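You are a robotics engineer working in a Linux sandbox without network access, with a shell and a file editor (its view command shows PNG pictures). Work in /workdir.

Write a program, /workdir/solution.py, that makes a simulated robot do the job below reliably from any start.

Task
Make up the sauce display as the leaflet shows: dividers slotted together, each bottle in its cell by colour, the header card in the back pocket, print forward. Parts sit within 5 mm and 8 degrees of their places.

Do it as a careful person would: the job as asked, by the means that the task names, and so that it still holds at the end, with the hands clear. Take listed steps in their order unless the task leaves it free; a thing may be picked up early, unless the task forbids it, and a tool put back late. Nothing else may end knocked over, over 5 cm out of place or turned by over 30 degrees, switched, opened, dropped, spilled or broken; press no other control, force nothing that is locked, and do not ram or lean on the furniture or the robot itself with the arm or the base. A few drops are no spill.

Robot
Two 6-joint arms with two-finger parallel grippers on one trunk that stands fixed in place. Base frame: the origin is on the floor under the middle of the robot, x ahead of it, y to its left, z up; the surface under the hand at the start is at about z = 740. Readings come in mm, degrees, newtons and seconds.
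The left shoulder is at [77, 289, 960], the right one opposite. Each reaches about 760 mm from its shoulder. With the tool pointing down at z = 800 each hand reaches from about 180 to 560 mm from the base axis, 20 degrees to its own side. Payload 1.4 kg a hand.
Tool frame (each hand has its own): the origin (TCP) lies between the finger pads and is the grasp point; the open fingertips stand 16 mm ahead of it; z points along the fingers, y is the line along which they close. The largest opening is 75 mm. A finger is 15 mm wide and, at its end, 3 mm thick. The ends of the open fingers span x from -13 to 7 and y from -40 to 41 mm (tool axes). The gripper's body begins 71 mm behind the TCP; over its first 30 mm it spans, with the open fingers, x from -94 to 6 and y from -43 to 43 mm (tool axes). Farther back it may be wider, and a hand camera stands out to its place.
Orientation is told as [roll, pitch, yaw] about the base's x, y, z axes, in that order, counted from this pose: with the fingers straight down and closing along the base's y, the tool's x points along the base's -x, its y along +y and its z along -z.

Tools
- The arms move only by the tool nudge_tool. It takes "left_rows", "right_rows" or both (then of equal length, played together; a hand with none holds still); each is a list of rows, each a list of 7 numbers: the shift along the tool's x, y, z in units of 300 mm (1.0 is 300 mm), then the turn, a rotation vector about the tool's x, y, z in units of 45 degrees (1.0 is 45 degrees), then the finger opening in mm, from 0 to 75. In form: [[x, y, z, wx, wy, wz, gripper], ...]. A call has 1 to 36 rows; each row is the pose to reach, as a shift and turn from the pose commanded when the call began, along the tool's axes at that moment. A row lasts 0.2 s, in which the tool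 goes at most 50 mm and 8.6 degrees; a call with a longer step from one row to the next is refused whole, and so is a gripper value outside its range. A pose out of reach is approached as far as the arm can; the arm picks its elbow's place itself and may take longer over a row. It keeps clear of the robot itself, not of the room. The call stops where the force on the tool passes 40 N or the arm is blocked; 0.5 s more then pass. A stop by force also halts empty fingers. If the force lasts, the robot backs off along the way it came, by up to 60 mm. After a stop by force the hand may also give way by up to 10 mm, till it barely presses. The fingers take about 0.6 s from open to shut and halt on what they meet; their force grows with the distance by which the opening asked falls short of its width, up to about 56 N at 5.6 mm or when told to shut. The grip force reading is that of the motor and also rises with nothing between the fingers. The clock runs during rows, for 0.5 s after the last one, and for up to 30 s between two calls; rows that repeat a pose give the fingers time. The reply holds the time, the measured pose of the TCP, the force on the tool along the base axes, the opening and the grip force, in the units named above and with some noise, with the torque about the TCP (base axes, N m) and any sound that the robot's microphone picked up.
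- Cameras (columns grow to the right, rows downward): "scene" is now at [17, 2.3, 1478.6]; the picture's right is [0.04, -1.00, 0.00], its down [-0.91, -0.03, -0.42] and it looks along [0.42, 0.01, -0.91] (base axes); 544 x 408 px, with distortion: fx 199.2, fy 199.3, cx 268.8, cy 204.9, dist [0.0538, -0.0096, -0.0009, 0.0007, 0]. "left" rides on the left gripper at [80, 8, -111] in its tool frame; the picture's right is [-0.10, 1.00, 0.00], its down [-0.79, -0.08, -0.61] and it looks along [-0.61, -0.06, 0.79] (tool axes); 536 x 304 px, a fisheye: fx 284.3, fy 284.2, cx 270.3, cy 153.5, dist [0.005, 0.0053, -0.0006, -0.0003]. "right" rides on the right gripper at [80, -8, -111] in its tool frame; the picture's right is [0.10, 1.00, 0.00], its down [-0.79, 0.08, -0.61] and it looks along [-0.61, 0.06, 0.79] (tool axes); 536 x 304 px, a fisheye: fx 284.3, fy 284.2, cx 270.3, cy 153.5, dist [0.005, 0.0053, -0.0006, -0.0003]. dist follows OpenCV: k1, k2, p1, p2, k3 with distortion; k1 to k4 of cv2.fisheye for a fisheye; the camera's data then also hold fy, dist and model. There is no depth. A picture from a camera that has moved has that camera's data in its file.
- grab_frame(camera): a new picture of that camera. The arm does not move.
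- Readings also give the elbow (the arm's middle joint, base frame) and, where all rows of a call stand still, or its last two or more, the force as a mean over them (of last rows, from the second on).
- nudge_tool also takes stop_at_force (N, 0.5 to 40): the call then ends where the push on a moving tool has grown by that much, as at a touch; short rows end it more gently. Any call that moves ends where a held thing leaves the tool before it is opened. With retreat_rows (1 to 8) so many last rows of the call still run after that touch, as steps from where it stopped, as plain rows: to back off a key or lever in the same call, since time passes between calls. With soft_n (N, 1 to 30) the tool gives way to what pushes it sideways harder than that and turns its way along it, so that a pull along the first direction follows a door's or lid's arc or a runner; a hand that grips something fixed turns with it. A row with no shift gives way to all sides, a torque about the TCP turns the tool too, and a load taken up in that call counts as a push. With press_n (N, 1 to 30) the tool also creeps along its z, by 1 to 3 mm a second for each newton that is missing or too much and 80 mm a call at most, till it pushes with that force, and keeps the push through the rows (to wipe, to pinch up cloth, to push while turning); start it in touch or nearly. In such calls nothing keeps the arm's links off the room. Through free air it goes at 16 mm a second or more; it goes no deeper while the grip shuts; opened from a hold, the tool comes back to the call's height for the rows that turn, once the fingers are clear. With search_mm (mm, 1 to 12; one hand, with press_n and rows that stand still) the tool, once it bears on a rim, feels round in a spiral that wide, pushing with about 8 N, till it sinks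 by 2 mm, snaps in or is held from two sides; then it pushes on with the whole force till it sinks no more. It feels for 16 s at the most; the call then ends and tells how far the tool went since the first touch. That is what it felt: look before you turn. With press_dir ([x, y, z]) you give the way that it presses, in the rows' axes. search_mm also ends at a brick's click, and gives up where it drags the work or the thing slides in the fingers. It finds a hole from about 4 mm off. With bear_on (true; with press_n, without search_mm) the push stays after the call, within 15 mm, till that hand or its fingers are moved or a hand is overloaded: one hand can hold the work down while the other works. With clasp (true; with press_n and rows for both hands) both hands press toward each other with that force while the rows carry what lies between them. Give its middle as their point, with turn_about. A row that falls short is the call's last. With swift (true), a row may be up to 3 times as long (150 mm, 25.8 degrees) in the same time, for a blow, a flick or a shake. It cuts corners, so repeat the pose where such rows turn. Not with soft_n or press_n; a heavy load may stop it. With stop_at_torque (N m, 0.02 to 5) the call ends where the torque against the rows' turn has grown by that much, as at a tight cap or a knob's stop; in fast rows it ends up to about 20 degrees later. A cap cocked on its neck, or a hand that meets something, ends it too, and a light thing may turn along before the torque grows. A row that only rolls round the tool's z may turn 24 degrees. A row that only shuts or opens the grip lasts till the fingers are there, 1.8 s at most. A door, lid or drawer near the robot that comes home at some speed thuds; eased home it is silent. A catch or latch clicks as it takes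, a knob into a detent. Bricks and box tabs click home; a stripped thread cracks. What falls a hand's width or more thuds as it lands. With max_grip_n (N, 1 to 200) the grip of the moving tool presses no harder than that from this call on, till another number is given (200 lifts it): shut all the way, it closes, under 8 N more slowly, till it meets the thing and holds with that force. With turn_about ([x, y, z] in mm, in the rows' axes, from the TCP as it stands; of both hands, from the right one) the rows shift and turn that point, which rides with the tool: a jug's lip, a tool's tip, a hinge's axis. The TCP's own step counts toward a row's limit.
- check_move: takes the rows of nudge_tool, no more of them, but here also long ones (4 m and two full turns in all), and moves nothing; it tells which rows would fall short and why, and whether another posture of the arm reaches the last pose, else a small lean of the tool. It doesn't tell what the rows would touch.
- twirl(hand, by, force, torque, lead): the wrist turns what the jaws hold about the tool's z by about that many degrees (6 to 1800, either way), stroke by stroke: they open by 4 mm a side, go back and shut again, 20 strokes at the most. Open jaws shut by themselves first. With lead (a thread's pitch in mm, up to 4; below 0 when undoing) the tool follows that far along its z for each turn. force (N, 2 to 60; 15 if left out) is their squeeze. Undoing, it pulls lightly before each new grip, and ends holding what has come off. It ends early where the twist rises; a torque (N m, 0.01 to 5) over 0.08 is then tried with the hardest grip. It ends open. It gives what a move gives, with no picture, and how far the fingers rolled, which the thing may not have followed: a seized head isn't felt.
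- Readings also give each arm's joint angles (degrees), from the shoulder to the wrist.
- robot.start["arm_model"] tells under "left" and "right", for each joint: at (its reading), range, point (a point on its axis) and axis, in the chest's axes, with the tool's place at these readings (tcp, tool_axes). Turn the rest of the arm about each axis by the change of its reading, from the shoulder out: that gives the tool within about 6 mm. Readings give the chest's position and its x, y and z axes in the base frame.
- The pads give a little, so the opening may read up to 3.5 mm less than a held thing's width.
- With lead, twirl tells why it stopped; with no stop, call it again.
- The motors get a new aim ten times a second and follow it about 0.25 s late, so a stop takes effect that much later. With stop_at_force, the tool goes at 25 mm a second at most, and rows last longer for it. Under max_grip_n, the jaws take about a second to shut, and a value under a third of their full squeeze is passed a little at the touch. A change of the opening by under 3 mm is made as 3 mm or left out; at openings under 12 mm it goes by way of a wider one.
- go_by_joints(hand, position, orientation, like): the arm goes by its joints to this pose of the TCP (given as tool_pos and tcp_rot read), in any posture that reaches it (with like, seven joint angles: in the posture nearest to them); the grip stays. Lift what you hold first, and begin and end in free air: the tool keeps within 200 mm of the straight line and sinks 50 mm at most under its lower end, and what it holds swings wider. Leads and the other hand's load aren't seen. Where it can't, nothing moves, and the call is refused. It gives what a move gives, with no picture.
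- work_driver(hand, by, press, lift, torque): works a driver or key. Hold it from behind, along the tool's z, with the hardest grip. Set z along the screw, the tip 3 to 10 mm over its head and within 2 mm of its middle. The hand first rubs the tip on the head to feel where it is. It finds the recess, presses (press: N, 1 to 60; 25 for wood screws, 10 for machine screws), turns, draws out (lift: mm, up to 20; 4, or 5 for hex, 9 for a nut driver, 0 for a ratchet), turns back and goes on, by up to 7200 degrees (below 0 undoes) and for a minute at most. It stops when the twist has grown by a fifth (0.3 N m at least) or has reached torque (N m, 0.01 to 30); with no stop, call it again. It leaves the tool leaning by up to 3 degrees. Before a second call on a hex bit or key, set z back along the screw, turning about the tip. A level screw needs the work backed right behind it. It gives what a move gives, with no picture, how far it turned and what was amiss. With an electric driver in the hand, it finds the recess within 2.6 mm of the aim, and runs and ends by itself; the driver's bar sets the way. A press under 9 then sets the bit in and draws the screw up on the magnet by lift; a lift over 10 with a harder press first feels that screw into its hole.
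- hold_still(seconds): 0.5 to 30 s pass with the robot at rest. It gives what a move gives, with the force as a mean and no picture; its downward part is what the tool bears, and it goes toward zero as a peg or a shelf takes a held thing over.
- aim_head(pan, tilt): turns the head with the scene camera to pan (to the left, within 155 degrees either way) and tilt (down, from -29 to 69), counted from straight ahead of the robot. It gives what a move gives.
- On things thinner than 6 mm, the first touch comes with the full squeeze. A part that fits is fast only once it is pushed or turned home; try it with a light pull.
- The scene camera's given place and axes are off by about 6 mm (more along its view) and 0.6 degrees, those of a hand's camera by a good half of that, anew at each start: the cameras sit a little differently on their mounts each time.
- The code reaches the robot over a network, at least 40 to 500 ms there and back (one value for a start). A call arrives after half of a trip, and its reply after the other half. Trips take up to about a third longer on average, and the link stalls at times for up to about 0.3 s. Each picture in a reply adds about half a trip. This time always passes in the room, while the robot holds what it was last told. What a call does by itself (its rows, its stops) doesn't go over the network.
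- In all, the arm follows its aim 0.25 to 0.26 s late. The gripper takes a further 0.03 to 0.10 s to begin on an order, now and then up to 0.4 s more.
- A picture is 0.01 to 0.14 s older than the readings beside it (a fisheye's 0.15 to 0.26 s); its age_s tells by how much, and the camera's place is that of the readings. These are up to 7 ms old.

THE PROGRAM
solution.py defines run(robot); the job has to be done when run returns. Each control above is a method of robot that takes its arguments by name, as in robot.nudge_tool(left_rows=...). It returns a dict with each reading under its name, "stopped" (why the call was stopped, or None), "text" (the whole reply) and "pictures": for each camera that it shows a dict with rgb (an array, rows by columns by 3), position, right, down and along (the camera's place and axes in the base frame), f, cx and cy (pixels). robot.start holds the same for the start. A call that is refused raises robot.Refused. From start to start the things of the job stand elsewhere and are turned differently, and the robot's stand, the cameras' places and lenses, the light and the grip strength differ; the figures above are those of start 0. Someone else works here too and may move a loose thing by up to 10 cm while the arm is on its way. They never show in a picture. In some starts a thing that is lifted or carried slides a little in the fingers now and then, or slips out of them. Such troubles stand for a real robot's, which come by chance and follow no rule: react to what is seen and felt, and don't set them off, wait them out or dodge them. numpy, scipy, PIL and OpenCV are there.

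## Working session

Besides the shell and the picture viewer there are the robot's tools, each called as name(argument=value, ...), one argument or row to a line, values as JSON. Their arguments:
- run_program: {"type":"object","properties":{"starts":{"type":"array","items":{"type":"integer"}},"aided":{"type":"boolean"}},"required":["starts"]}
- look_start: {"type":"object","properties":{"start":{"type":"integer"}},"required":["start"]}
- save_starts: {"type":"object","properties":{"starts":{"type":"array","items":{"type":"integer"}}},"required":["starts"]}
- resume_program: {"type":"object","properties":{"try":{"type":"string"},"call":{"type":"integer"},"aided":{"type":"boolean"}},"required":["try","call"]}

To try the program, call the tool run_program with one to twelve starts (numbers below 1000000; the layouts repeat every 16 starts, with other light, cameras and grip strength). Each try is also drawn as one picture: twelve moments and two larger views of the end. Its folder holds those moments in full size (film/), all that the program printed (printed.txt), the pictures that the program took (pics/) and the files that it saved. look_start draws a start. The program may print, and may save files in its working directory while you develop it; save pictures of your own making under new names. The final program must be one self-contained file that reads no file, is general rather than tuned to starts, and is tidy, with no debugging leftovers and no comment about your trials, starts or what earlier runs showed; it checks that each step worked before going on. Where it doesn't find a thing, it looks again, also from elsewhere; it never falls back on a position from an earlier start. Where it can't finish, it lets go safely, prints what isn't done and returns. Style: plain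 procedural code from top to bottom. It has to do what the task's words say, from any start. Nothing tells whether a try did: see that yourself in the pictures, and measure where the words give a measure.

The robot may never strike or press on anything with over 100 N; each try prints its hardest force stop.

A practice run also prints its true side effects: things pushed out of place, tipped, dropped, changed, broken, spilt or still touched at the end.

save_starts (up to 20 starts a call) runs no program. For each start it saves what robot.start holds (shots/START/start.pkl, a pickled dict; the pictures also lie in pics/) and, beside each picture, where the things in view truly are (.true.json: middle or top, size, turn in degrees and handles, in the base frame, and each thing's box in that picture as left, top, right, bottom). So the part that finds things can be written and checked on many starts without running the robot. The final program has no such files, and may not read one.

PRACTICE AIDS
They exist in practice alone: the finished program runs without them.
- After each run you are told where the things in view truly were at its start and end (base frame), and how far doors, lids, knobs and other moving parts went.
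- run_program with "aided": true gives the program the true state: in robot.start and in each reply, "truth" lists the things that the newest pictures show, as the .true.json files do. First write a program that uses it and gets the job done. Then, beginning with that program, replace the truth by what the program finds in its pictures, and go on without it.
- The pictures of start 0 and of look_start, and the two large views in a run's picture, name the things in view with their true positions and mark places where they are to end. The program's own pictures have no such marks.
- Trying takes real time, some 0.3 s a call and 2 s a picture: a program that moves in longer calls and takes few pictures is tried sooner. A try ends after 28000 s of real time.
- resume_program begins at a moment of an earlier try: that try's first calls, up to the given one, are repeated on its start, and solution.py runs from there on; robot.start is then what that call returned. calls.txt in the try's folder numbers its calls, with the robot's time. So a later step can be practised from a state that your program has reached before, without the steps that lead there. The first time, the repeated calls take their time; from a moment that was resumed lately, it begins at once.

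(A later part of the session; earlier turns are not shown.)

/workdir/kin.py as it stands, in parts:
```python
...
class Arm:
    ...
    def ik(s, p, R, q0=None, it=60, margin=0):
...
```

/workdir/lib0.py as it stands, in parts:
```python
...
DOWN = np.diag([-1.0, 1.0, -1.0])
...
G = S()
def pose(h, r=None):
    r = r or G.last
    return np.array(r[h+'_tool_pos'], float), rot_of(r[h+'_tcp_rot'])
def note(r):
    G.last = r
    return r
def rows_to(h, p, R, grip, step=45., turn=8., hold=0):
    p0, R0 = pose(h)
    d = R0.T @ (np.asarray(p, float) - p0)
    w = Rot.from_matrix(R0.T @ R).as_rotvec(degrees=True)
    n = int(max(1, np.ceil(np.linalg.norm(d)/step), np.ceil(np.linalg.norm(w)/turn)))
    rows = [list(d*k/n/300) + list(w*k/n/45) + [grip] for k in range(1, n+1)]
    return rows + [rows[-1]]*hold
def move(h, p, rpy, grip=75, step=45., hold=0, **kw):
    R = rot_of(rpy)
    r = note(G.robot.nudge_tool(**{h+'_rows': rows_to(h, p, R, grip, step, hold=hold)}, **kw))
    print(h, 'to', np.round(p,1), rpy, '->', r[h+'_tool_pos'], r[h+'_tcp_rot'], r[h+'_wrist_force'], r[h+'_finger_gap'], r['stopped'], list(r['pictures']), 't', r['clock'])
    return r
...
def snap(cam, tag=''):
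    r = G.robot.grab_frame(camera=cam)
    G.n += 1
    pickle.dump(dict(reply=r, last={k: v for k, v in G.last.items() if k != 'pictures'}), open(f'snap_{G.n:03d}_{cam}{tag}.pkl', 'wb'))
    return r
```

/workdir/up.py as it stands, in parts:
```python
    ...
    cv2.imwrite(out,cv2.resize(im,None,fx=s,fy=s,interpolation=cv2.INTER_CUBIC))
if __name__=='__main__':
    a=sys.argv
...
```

```bash
cd /workdir; cat >> lib0.py <<'E'
def radial(h, p, tilt, roll=0., az=None):
    """tool leaning outward by tilt along azimuth az"""
    b = np.array([60, 300 if h == 'left' else -300])
    if az is None: az = np.degrees(np.arctan2(p[1]-b[1], p[0]-b[0]))
    return Rot.from_euler('ZY', [az, -tilt], degrees=True).as_matrix() @ DOWN @ Rot.from_euler('z', roll, degrees=True).as_matrix()
def mv(h, p, R, grip=75, step=45., hold=0, **kw):
    r = note(G.robot.nudge_tool(**{h+'_rows': rows_to(h, p, R, grip, step, hold=hold)}, **kw))
    p1, R1 = pose(h)
    short = [v for k, v in r.items() if 'reach' in k]
    print(h, np.round(p).astype(int), 'err', np.round(p1-p, 1), np.round(Rot.from_matrix(R1@R.T).as_rotvec(degrees=True), 1), 'F', r[h+'_wrist_force'], r['stopped'] or '', *short)
    return r
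E
cat lib0.py > solution.py; cat >> solution.py <<'E'
def run(robot):
    G.robot = robot; G.last = robot.start
    def v(h, p, tilt, roll=0, az=None, grip=75):
        mv(h, p, radial(h, p, tilt, roll, az), grip, hold=2); snap(h)
    L='left'; R='right'
    v(L,[400,300,1020],20)
    v(L,[600,330,1020],45,az=0)
    v(L,[690,330,1020],60,az=0)
    v(L,[690,430,1020],60,az=0)
    v(L,[690,230,1020],60,az=0)
    v(L,[660,420,950],45,az=0)
    v(L,[660,300,950],45,az=0)
    v(L,[660,210,960],45,az=0)
    v(L,[500,250,960],10,az=0)
    v(L,[420,150,960],0,az=-20)
    v(L,[400,60,940],0,az=0)
    v(L,[400,0,900],0,az=0)
    v(L,[360,0,880],0,az=0)
    v(L,[300,0,860],0,az=0)
    v(L,[300,60,850],10,az=0)
    v(L,[420,60,880],0,az=-60)
    v(L,[440,60,880],0,az=-90)
    v(L,[400,100,900],-10,az=-90)
    v(L,[330,100,900],0,az=-90)
    v(L,[400,150,940],0,az=-30)
    v(L,[300,400,980],0,az=0)
    v(R,[400,-300,960],0,az=0)
    v(R,[480,-220,900],10,az=0)
    v(R,[480,-220,900],10,az=40)
    v(R,[480,-140,900],10,az=70)
    v(R,[440,-80,890],0,az=90)
    v(R,[440,-40,870],10,az=45)
    v(R,[470,-20,870],20,az=20)
E
```

```text
(no output)
```

run_program(
  starts=[0],
)

```text
start 0: the program ran to its end; ended at 53 s after 56 calls; force stops 0; side effects: none; picture: runs/004_start0/film.png
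truly, at the start (base frame, mm): long divider middle [335.0, 0.0, 780.0], turned -90.0 degrees; short divider middle [560.0, 250.0, 780.0], turned 0.0 degrees; short divider middle [560.0, 195.0, 780.0], turned 0.0 degrees; short divider middle [560.0, -195.0, 780.0], turned 0.0 degrees; short divider middle [560.0, -250.0, 780.0], turned 0.0 degrees; header card middle [590.0, 0.0, 838.0], turned -90.0 degrees; red sauce bottle middle [296.0, 321.0, 796.0], turned 138.0 degrees; red sauce bottle middle [453.0, 165.0, 796.0], turned -80.0 degrees; green sauce bottle middle [330.0, 227.0, 796.0], turned 64.0 degrees; green sauce bottle middle [504.0, 392.0, 796.0], turned -19.0 degrees; yellow sauce bottle middle [360.0, -342.0, 796.0], turned 110.0 degrees; yellow sauce bottle middle [468.0, 279.0, 796.0], turned -118.0 degrees; green sauce bottle middle [454.0, -191.0, 796.0], turned -95.0 degrees; green sauce bottle middle [568.0, -394.0, 796.0], turned -22.0 degrees; red sauce bottle middle [358.0, -215.0, 796.0], turned -60.0 degrees; red sauce bottle middle [444.0, -329.0, 796.0], turned 129.0 degrees
truly, at the end (base frame, mm): long divider middle [335.0, 0.0, 780.0], turned -90.0 degrees; short divider middle [560.0, 250.0, 780.0], turned 0.0 degrees; short divider middle [560.0, 195.0, 780.0], turned 0.0 degrees; short divider middle [560.0, -195.0, 780.0], turned 0.0 degrees; short divider middle [560.0, -250.0, 780.0], turned 0.0 degrees; header card middle [590.0, 0.0, 838.0], turned -90.0 degrees; red sauce bottle middle [296.0, 321.0, 796.0], turned 138.0 degrees; red sauce bottle middle [453.0, 165.0, 796.0], turned -80.0 degrees; green sauce bottle middle [330.0, 227.0, 796.0], turned 64.0 degrees; green sauce bottle middle [504.0, 392.0, 796.0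], turned -19.0 degrees; yellow sauce bottle middle [360.0, -342.0, 796.0], turned 110.0 degrees; yellow sauce bottle middle [468.0, 279.0, 796.0], turned -118.0 degrees; green sauce bottle middle [454.0, -191.0, 796.0], turned -95.0 degrees; green sauce bottle middle [568.0, -394.0, 796.0], turned -22.0 degrees; red sauce bottle middle [358.0, -215.0, 796.0], turned -60.0 degrees; red sauce bottle middle [444.0, -329.0, 796.0], turned 129.0 degrees
left [ 400  300 1020] err [-2.1  0.5 -3. ] [0.5 0.9 0.3] F [0.1, 0.3, -0.1] 
left [ 600  330 1020] err [ 0.4 -2.5  5.8] [-0.5 -0.6 -0.2] F [-2.2, -1.0, -1.3] 
left [ 690  330 1020] err [-0.3  1.1 -2.2] [ 0.3  0.1 -0.1] F [-3.5, -0.5, -1.1] 
left [ 690  430 1020] err [1.8 0.1 4.9] [-0.2 -0.6  0.3] F [-3.9, -0.8, -1.1] 
left [ 690  230 1020] err [-1.4 -0.9  0.8] [-0.2 -0.1 -0.7] F [-2.6, 1.1, -0.9] 
left [660 420 950] err [-0.3 -0.3 -1.6] [ 0.4 -0.2  0.7] F [-5.4, -1.4, -0.6] 
left [660 300 950] err [-1.5 -0.7 -5.5] [-0.3  1.1 -0.5] F [-5.3, 0.3, -1.1] 
left [660 210 960] err [1.1 1.2 6.9] [ 0.2 -0.9  0.1] F [-3.9, 0.1, -0.9] 
left [500 250 960] err [ 0.3 -1.6 -3. ] [0.3 0.5 0.2] F [-0.8, 0.0, -1.0] 
left [420 150 960] err [ 1.1  0.9 -0.3] [-0.3  0.   0.2] F [-1.9, 0.3, -1.7] 
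left [400  60 940] err [-1.4  0.5  4.1] [-0.2 -0.2 -0.3] F [-6.2, 4.2, -1.5] 
left [400   0 900] err [ 1.3 -0.1  1. ] [-0.3 -0.3  0.1] F [-2.7, 2.7, -1.0] 
left [360   0 880] err [-1.   0.8 -3.6] [0.5 0.7 0.1] F [2.0, -1.6, 0.2] 
left [300   0 860] err [-0.1  0.3 -0.1] [-0.   0.1  0.1] F [0.1, -1.5, 0.1] 
left [300  60 850] err [-1.4 -2.5 -0.3] [ 0.2 -0.  -0.2] F [0.6, -0.5, -0.1] 
left [420  60 880] err [0.4 1.3 3.3] [-0.1 -0.8  0. ] F [-2.5, 1.9, -0.9] 
left [440  60 880] err [1.3 2.6 1.1] [-0.3 -0.2  0.8] F [-1.6, 2.0, -0.2] 
left [400 100 900] err [ 0.6 -1.7 -5.9] [ 0.   1.1 -0.7] F [1.8, -2.3, -0.7] 
left [330 100 900] err [-0.8  2.3  2. ] [ 0.8 -0.5 -0.2] F [0.3, -0.6, -1.1] 
left [400 150 940] err [-1.3 -1.4  0. ] [-0.5 -0.4 -0.5] F [-3.1, 1.7, -1.0] 
left [300 400 980] err [ 0.7 -1.2 -0.2] [0.1 0.  0.5] F [4.9, 0.8, 1.4] 
right [ 400 -300  960] err [-0.9 -0.3  0.3] [ 0.  -0.2  0. ] F [0.2, 0.9, 0.5] 
right [ 480 -220  900] err [-1.2  1.7 -0.1] [0.1 0.4 0.1] F [-2.7, -0.6, 0.1] 
right [ 480 -220  900] err [ 3.6 -2.3 -1.3] [-0.4 -0.5 -0.7] F [1.3, 0.2, 0.6] 
right [ 480 -140  900] err [-2.2 -0.2  2.5] [ 0.4 -0.1  0.4] F [1.2, 0.4, 0.6] 
right [440 -80 890] err [-1.5  1.8  0.5] [ 0.4  0.3 -0.1] F [-1.9, -2.0, -1.6] 
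right [440 -40 870] err [-1.9 -1.  -2.8] [-0.7  0.8  0.8] F [1.4, 0.9, -0.1] 
right [470 -20 870] err [ 1.2  0.6 -0.8] [ 0.1 -0.2 -0.2] F [1.5, 0.5, 0.5]
```

```bash
cd /workdir; cat > mont.py <<'E'
import sys,glob,pickle,cv2,numpy as np
def load(run,i):
    f=glob.glob(f'runs/{run}*/snap_{i:03d}_*.pkl')[0]
    d=pickle.load(open(f,'rb')); cam=list(d['reply']['pictures'])[0]
    return cam,d['reply']['pictures'][cam],d['last'],d['reply'].get('truth')
def mont(ims,cols,out,s=1,labels=None):
    ims=[cv2.resize(i,None,fx=s,fy=s,interpolation=cv2.INTER_CUBIC) if s!=1 else i.copy() for i in ims]
    h=max(i.shape[0] for i in ims); w=max(i.shape[1] for i in ims)
    M=np.zeros((h*((len(ims)+cols-1)//cols),w*cols,3),np.uint8)
    for k,i in enumerate(ims):
        if labels: cv2.putText(i,str(labels[k]),(5,20),0,.6,(255,0,255),2)
        M[k//cols*h:k//cols*h+i.shape[0],k%cols*w:k%cols*w+i.shape[1]]=i
    cv2.imwrite(out,M[:,:,::-1])
if __name__=='__main__':
    run=sys.argv[1]; cols=int(sys.argv[2]); s=float(sys.argv[3]); ids=list(map(int,sys.argv[4:]))
    ims=[]
    for i in ids:
        cam,p,_,_=load(run,i)
        ims.append(np.ascontiguousarray(p['rgb'][::-1,::-1]) if cam!='scene' else p['rgb'])
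    mont(ims,cols,'tmp/a.png',s,ids)
E
python3 mont.py 004 2 1.5 3 4 5 6 7 8
```

```text
(no output)
```

View /workdir/tmp/a.png

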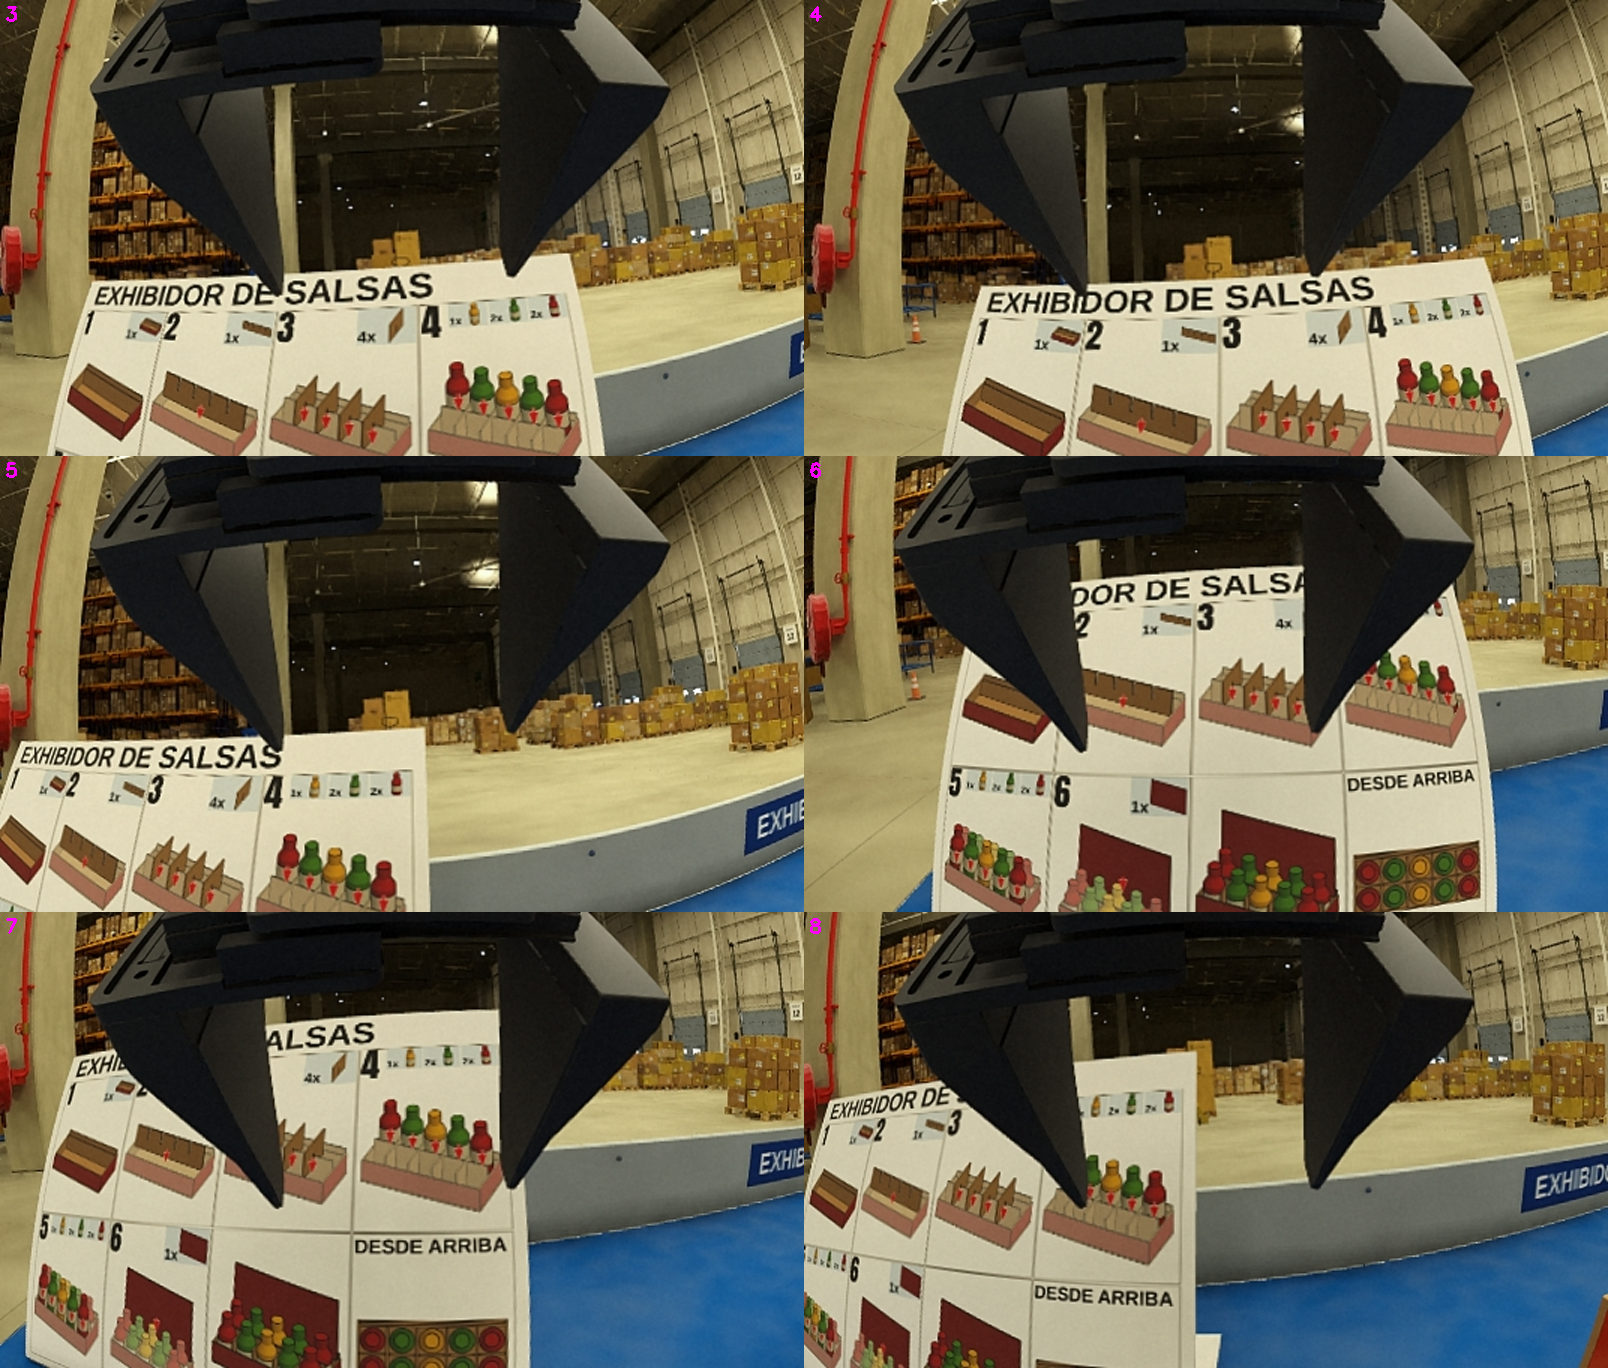

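```bash
cd /workdir; python3 mont.py 004 2 1.5 9 11 12 13 14 15; cp tmp/a.png tmp/b.png;  python3 mont.py 004 2 1.5 17 19 23 24 26 28
```

```text
(no output)
```

View /workdir/tmp/b.png

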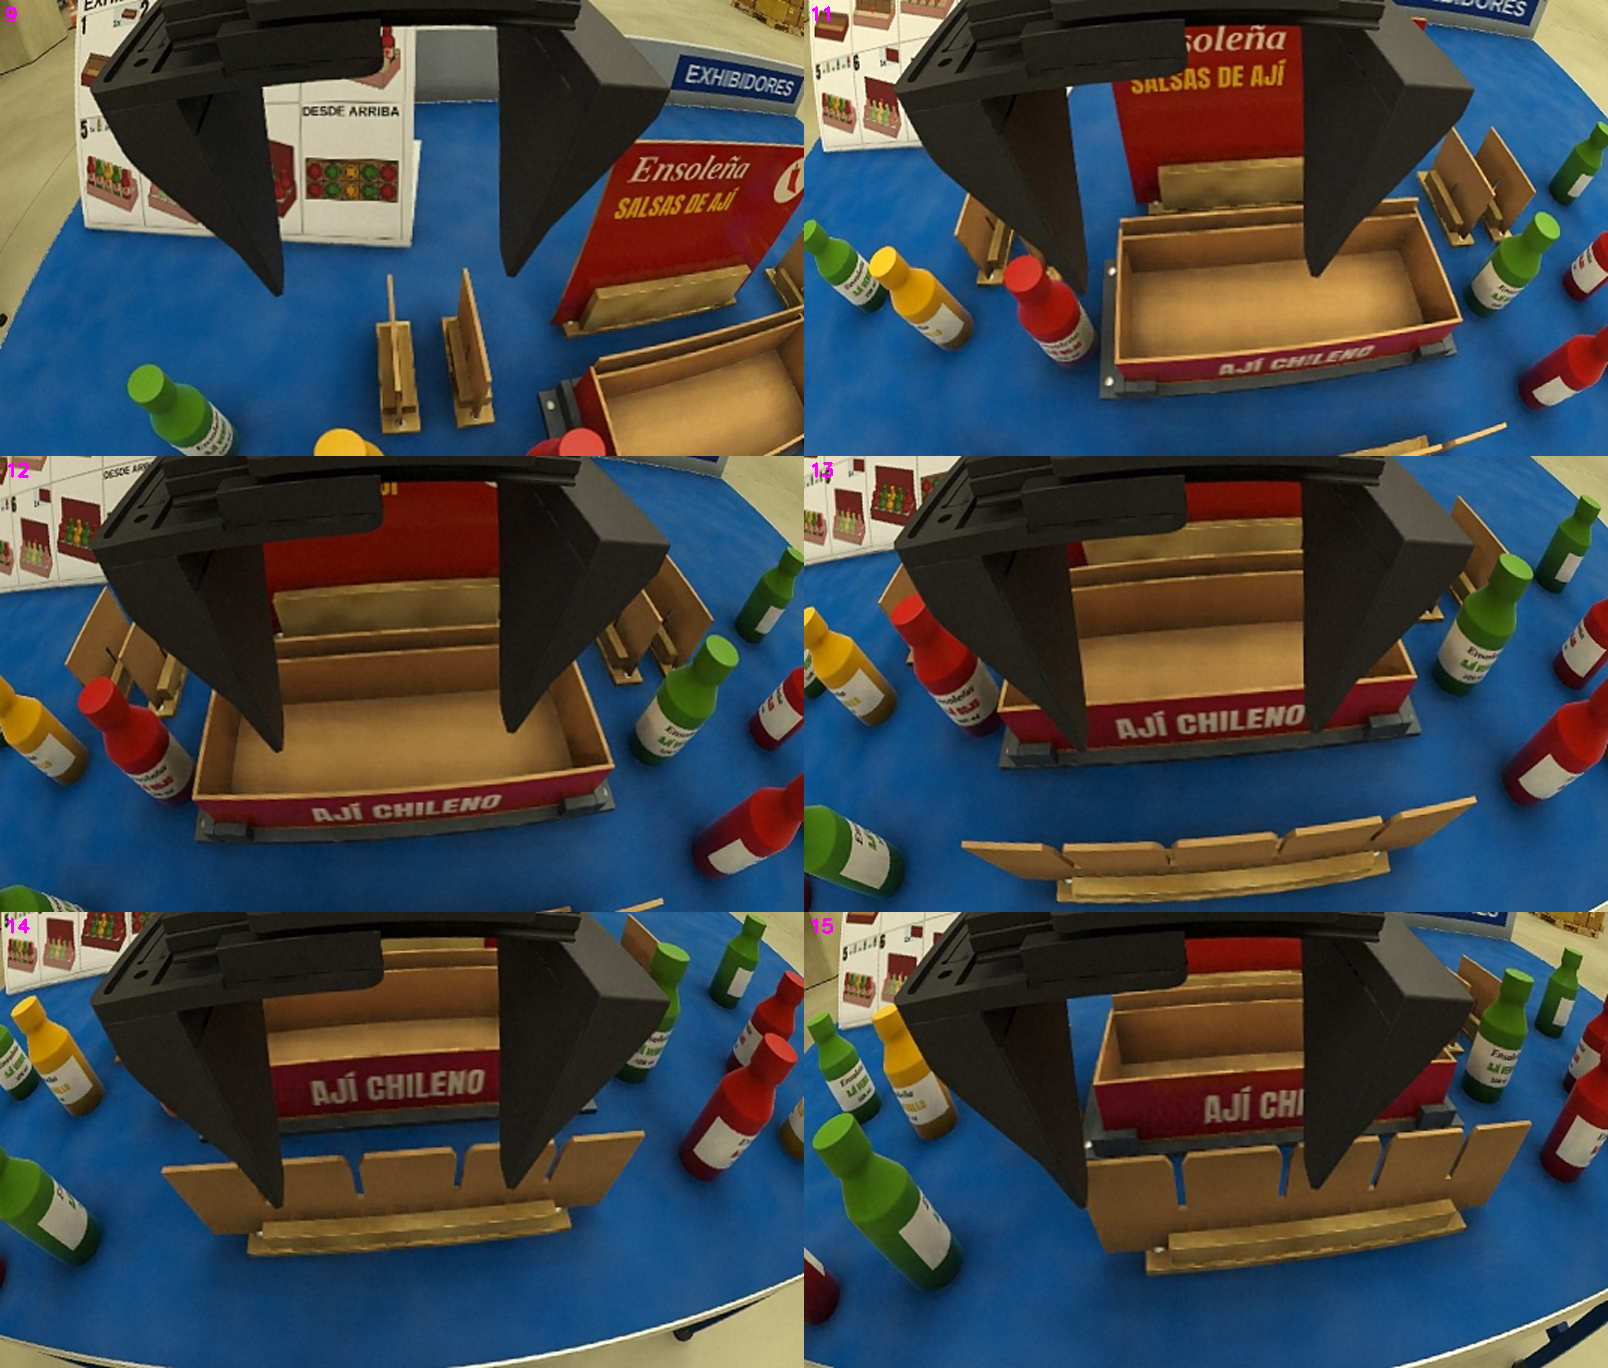

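View /workdir/tmp/a.png

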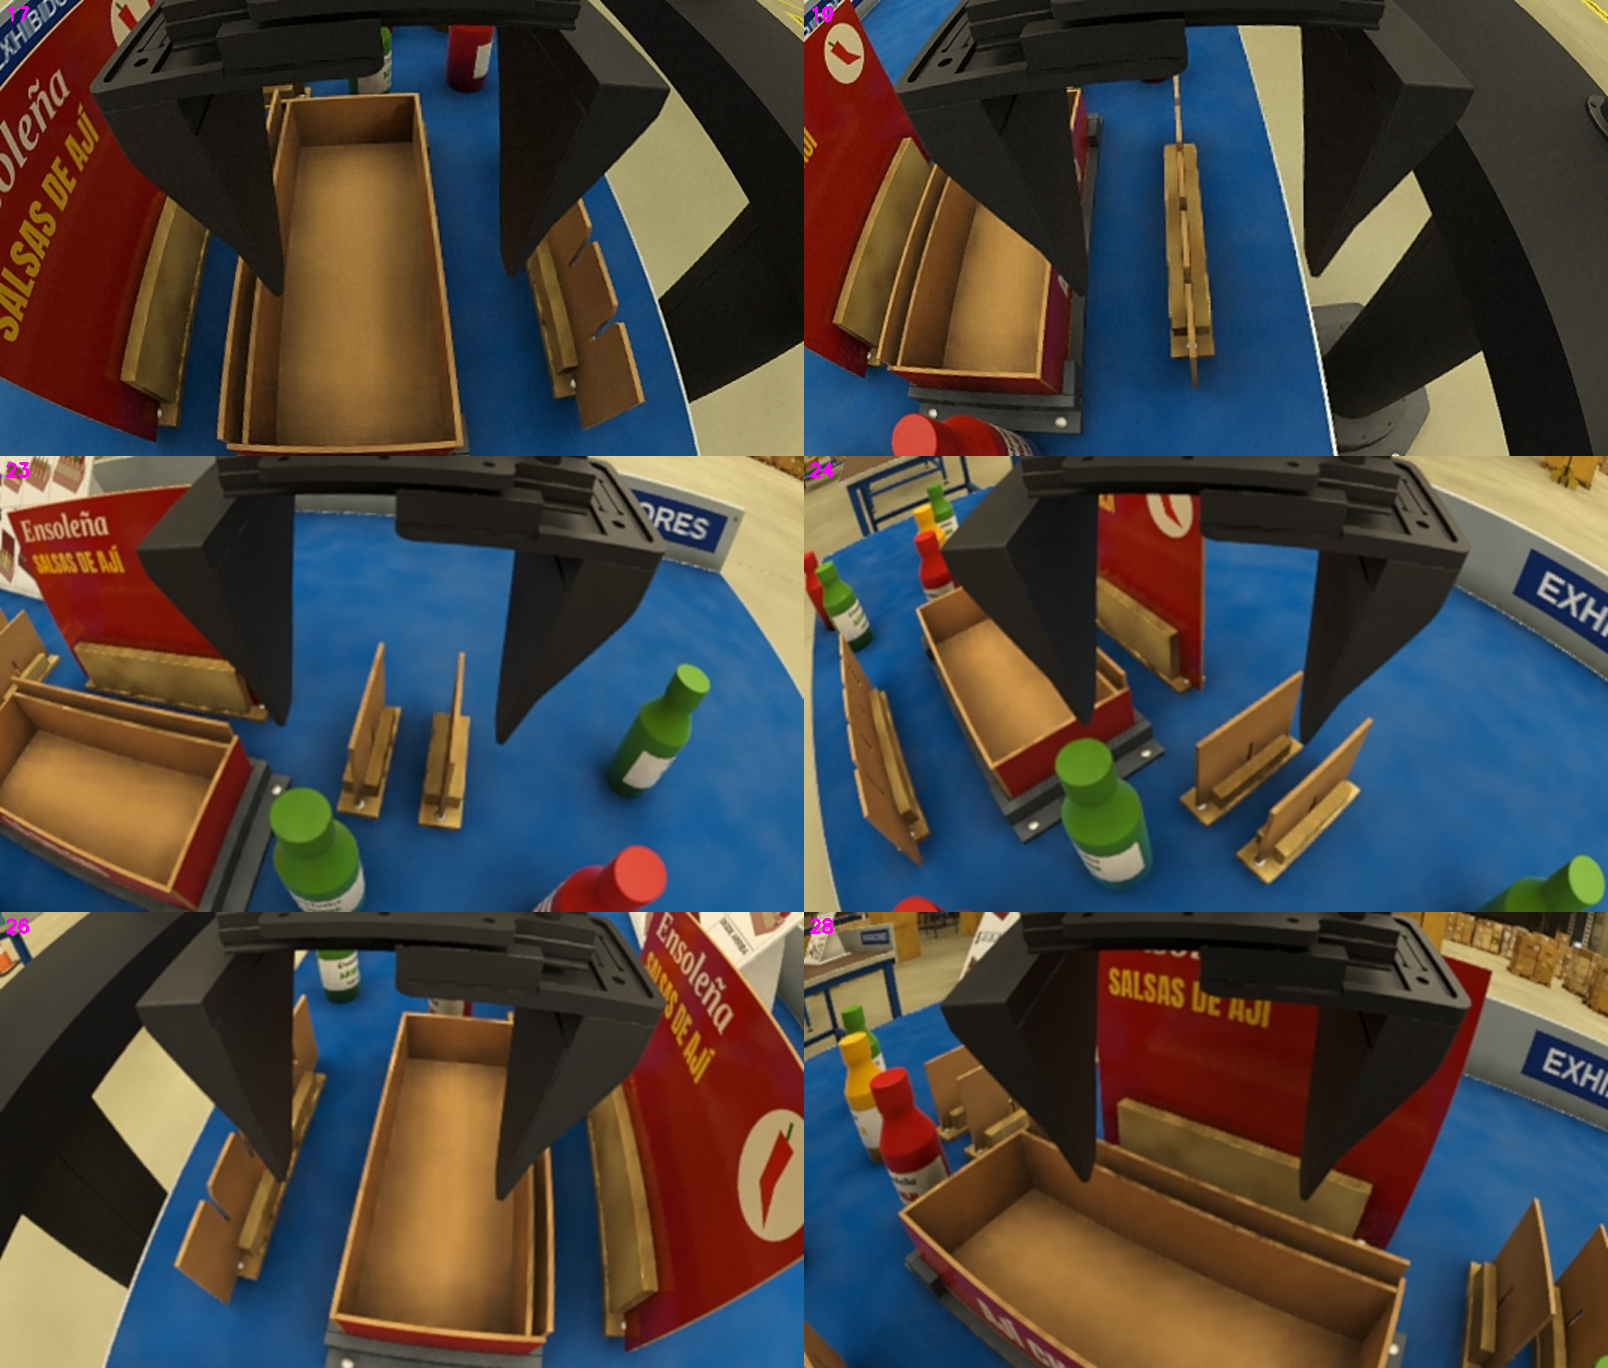

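```bash
cd /workdir; cat > geo0.py <<'E'
import numpy as np
from mont import load
from scipy.optimize import least_squares
from scipy.spatial.transform import Rotation as Rot
np.set_printoptions(precision=1,suppress=True,linewidth=150)
def proj(p,Pc):
    r=np.hypot(Pc[:,0],Pc[:,1]); th=np.arctan2(r,Pc[:,2]); k=p['dist']
    td=th*(1+k[0]*th**2+k[1]*th**4+k[2]*th**6+k[3]*th**8)
    return np.c_[p['f']*td*Pc[:,0]/r+p['cx'],p['fy']*td*Pc[:,1]/r+p['cy']]
def px(u,v):
    u%=804; v%=456
    return [535-((u+.5)/1.5-.5),303-((v+.5)/1.5-.5)]
# params xf,xb,hw,zt,xp
def pt(n,g):
    xf,xb,hw,zt,xp=g
    return {'FL':(xf,hw,zt),'FR':(xf,-hw,zt),'BL':(xb,hw,zt),'BR':(xb,-hw,zt),'PL':(xp,hw-3,zt),'PR':(xp,-hw+3,zt)}[n] if isinstance(n,str) else n
obs={11:[('FL',1114,360),('FR',1462,317),('BL',1120,237),('BR',1417,212),('PL',1119,217),('PR',1414,199),((453,165,852),1024,272),((468,279,852),883,261),((454,-191,852),1547,225),((335,-116,814),1505,426),((605,-250,814),1492,128),((515,-250,814),1535,187)],
12:[('FL',194,795),('FR',613,768),((453,165,852),97,694),((454,-191,852),721,651),((335,-116,814),661,901),((515,250,814),65,663),((515,-250,814),713,619),((568,-394,852),795,555)],
13:[('FL',999,711),('FR',1417,676),((453,165,852),908,609),((454,-191,852),1515,566),((335,-116,814),1475,798),((335,116,814),962,844),((568,-394,852),1591,503)],
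17:[('BR',283,98),('FR',418,94),('BL',244,452),('FL',465,445),((335,116,814),642,402),((335,116,746),581,426),((590,115.5,746),156,440)],
26:[('FL',401,1014),('FR',331,1319),('BR',522,1341),('PR',549,1338),((335,-116,814),176,1265),((335,-116,746),228,1301),((335,116,814),303,996),((590,-115.5,746),628,1350)],
9:[('BL',591,371),((504,392,852),145,381),((605,250,814),390,275),((605,195,814),465,268),((590,115.5,931),635,142),((590,115.5,746),553,322),((453,165,852),582,442)]}
P={i:load('004',i)[1] for i in obs}
def res(x):
    o=[]
    for k,i in enumerate(obs):
        p=P[i]; d=x[5+6*k:11+6*k]
        R=Rot.from_rotvec(d[3:],degrees=True).as_matrix()@np.array([p['right'],p['down'],p['along']]).T
        X=np.array([pt(n,x[:5]) for n,_,_ in obs[i]],float)
        o+=list((proj(p,(X-p['position']-d[:3])@R)-np.array([px(u,v) for _,u,v in obs[i]])).ravel())
    return np.array(o)
r=least_squares(res,np.r_[430,530,120,800,540,np.zeros(6*len(obs))],loss='soft_l1')
print(r.x[:5]); print(r.x[5:].reshape(-1,6)); print(np.abs(r.fun).max(),r.fun.std())
E
python3 geo0.py
```

```text
[418.5 516.9 120.7 796.1 529.5]
[[12.  -2.5 -4.1  1.6  1.   1.6]
 [13.2 -1.2 -4.3  1.4  1.   1.5]
 [10.5 -2.  -7.5  1.8 -0.   1.5]
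 [10.6 -7.7  0.4  3.   2.3  1.2]
 [32.5  0.5  4.9 -1.7  4.6  4.1]
 [11.8 -3.9 -1.4  0.4  1.9  1.4]]
7.832271574479023 1.431896953421478
```

```bash
cd /workdir; cat > reach1.py <<'E'
from kin import *
np.set_printoptions(precision=0,suppress=True,linewidth=170)
st=pickle.load(open('shots/2/start.pkl','rb'))
A={h:Arm(st,h) for h in('left','right')}
def ori(az,tilt): return Rot.from_euler('ZY',[az,-tilt],degrees=True).as_matrix()@DOWN
def ok(h,p,R):
    s=1 if h=='left' else -1
    q,e=A[h].ik(np.array(p,float),R,[20,50,40,60,90,0],it=50,margin=1)
    return e<1,q
for name,dx,z,dys in(('header pick',255,918,(100,50,0)),('header place',188,918,(100,50,0)),('long place',133,800,(94,47,0))):
  print(name)
  for x0,y0 in((335,0),(385,0),(385,50),(435,0),(435,-50)):
    h='left' if y0>=0 else 'right'; s=1 if h=='left' else -1
    for dy in dys:
        o=[]
        for tilt in (0,15,30,45,60,75,90):
            best=None
            for mis in range(0,60,5):
                if ok(h,(x0+dx,y0+s*dy,z),ori(-s*(90-mis),tilt))[0]: best=mis;break
            o.append(f'{tilt}:{best}')
        print(x0,y0,dy,*o)
E
time python3 reach1.py
```

```text
header pick
335 0 100 0:None 15:None 30:35 45:10 60:5 75:0 90:0
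335 0 50 0:None 15:None 30:None 45:15 60:5 75:0 90:0
335 0 0 0:None 15:None 30:None 45:20 60:5 75:0 90:0
385 0 100 0:None 15:None 30:None 45:30 60:15 75:10 90:0
385 0 50 0:None 15:None 30:None 45:40 60:15 75:5 90:0
385 0 0 0:None 15:None 30:None 45:None 60:20 75:5 90:0
385 50 100 0:None 15:None 30:None 45:30 60:15 75:10 90:5
385 50 50 0:None 15:None 30:None 45:30 60:15 75:10 90:0
385 50 0 0:None 15:None 30:None 45:40 60:15 75:5 90:0
435 0 100 0:None 15:None 30:None 45:None 60:35 75:20 90:10
435 0 50 0:None 15:None 30:None 45:None 60:35 75:20 90:10
435 0 0 0:None 15:None 30:None 45:None 60:45 75:25 90:15
435 -50 100 0:None 15:None 30:None 45:None 60:30 75:20 90:10
435 -50 50 0:None 15:None 30:None 45:None 60:35 75:20 90:10
435 -50 0 0:None 15:None 30:None 45:None 60:35 75:20 90:10
header place
335 0 100 0:None 15:10 30:0 45:0 60:0 75:0 90:0
335 0 50 0:None 15:None 30:0 45:0 60:0 75:0 90:0
335 0 0 0:None 15:None 30:10 45:0 60:0 75:0 90:0
385 0 100 0:None 15:None 30:20 45:5 60:0 75:0 90:0
385 0 50 0:None 15:None 30:35 45:5 60:0 75:0 90:0
385 0 0 0:None 15:None 30:None 45:10 60:0 75:0 90:0
385 50 100 0:None 15:None 30:15 45:5 60:0 75:0 90:5
385 50 50 0:None 15:None 30:20 45:5 60:0 75:0 90:0
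385 50 0 0:None 15:None 30:35 45:5 60:0 75:0 90:0
435 0 100 0:None 15:None 30:None 45:25 60:10 75:5 90:0
435 0 50 0:None 15:None 30:None 45:30 60:10 75:5 90:0
435 0 0 0:None 15:None 30:None 45:40 60:15 75:5 90:0
435 -50 100 0:None 15:None 30:None 45:20 60:10 75:10 90:5
435 -50 50 0:None 15:None 30:None 45:25 60:10 75:5 90:0
435 -50 0 0:None 15:None 30:None 45:30 60:10 75:5 90:0
long place
335 0 94 0:0 15:0 30:0 45:0 60:0 75:0 90:0
335 0 47 0:0 15:0 30:0 45:0 60:0 75:0 90:0
335 0 0 0:None 15:0 30:0 45:0 60:0 75:0 90:0
385 0 94 0:0 15:0 30:0 45:0 60:0 75:0 90:0
385 0 47 0:None 15:0 30:0 45:0 60:0 75:0 90:0
385 0 0 0:None 15:25 30:0 45:0 60:0 75:0 90:0
385 50 94 0:0 15:0 30:0 45:0 60:0 75:0 90:5
385 50 47 0:0 15:0 30:0 45:0 60:0 75:0 90:0
385 50 0 0:None 15:0 30:0 45:0 60:0 75:0 90:0
435 0 94 0:None 15:40 30:0 45:0 60:0 75:0 90:0
435 0 47 0:None 15:None 30:5 45:0 60:0 75:0 90:0
435 0 0 0:None 15:None 30:15 45:0 60:0 75:0 90:0
435 -50 94 0:None 15:0 30:0 45:0 60:0 75:0 90:5
435 -50 47 0:None 15:35 30:0 45:0 60:0 75:0 90:0
435 -50 0 0:None 15:None 30:5 45:0 60:0 75:0 90:0
real	0m18.066s
user	0m17.518s
sys	0m0.126s
```

```bash
cd /workdir; python3 - <<'E'
from mont import *
def crop(i,u0,v0,w,h):
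    im=load('004',i)[1]['rgb'][::-1,::-1]
    return cv2.resize(im[v0:v0+h,u0:u0+w],(520,390),interpolation=cv2.INTER_CUBIC)
mont([crop(11,190,115,100,75),crop(11,190,205,100,75),crop(23,110,140,120,90),crop(17,70,215,120,90),crop(26,330,225,104,78),crop(24,230,135,160,120),crop(15,180,150,140,105),crop(19,50,205,132,99),crop(9,230,170,160,120)],3,'tmp/a.png')
E
```

```text
(no output)
```

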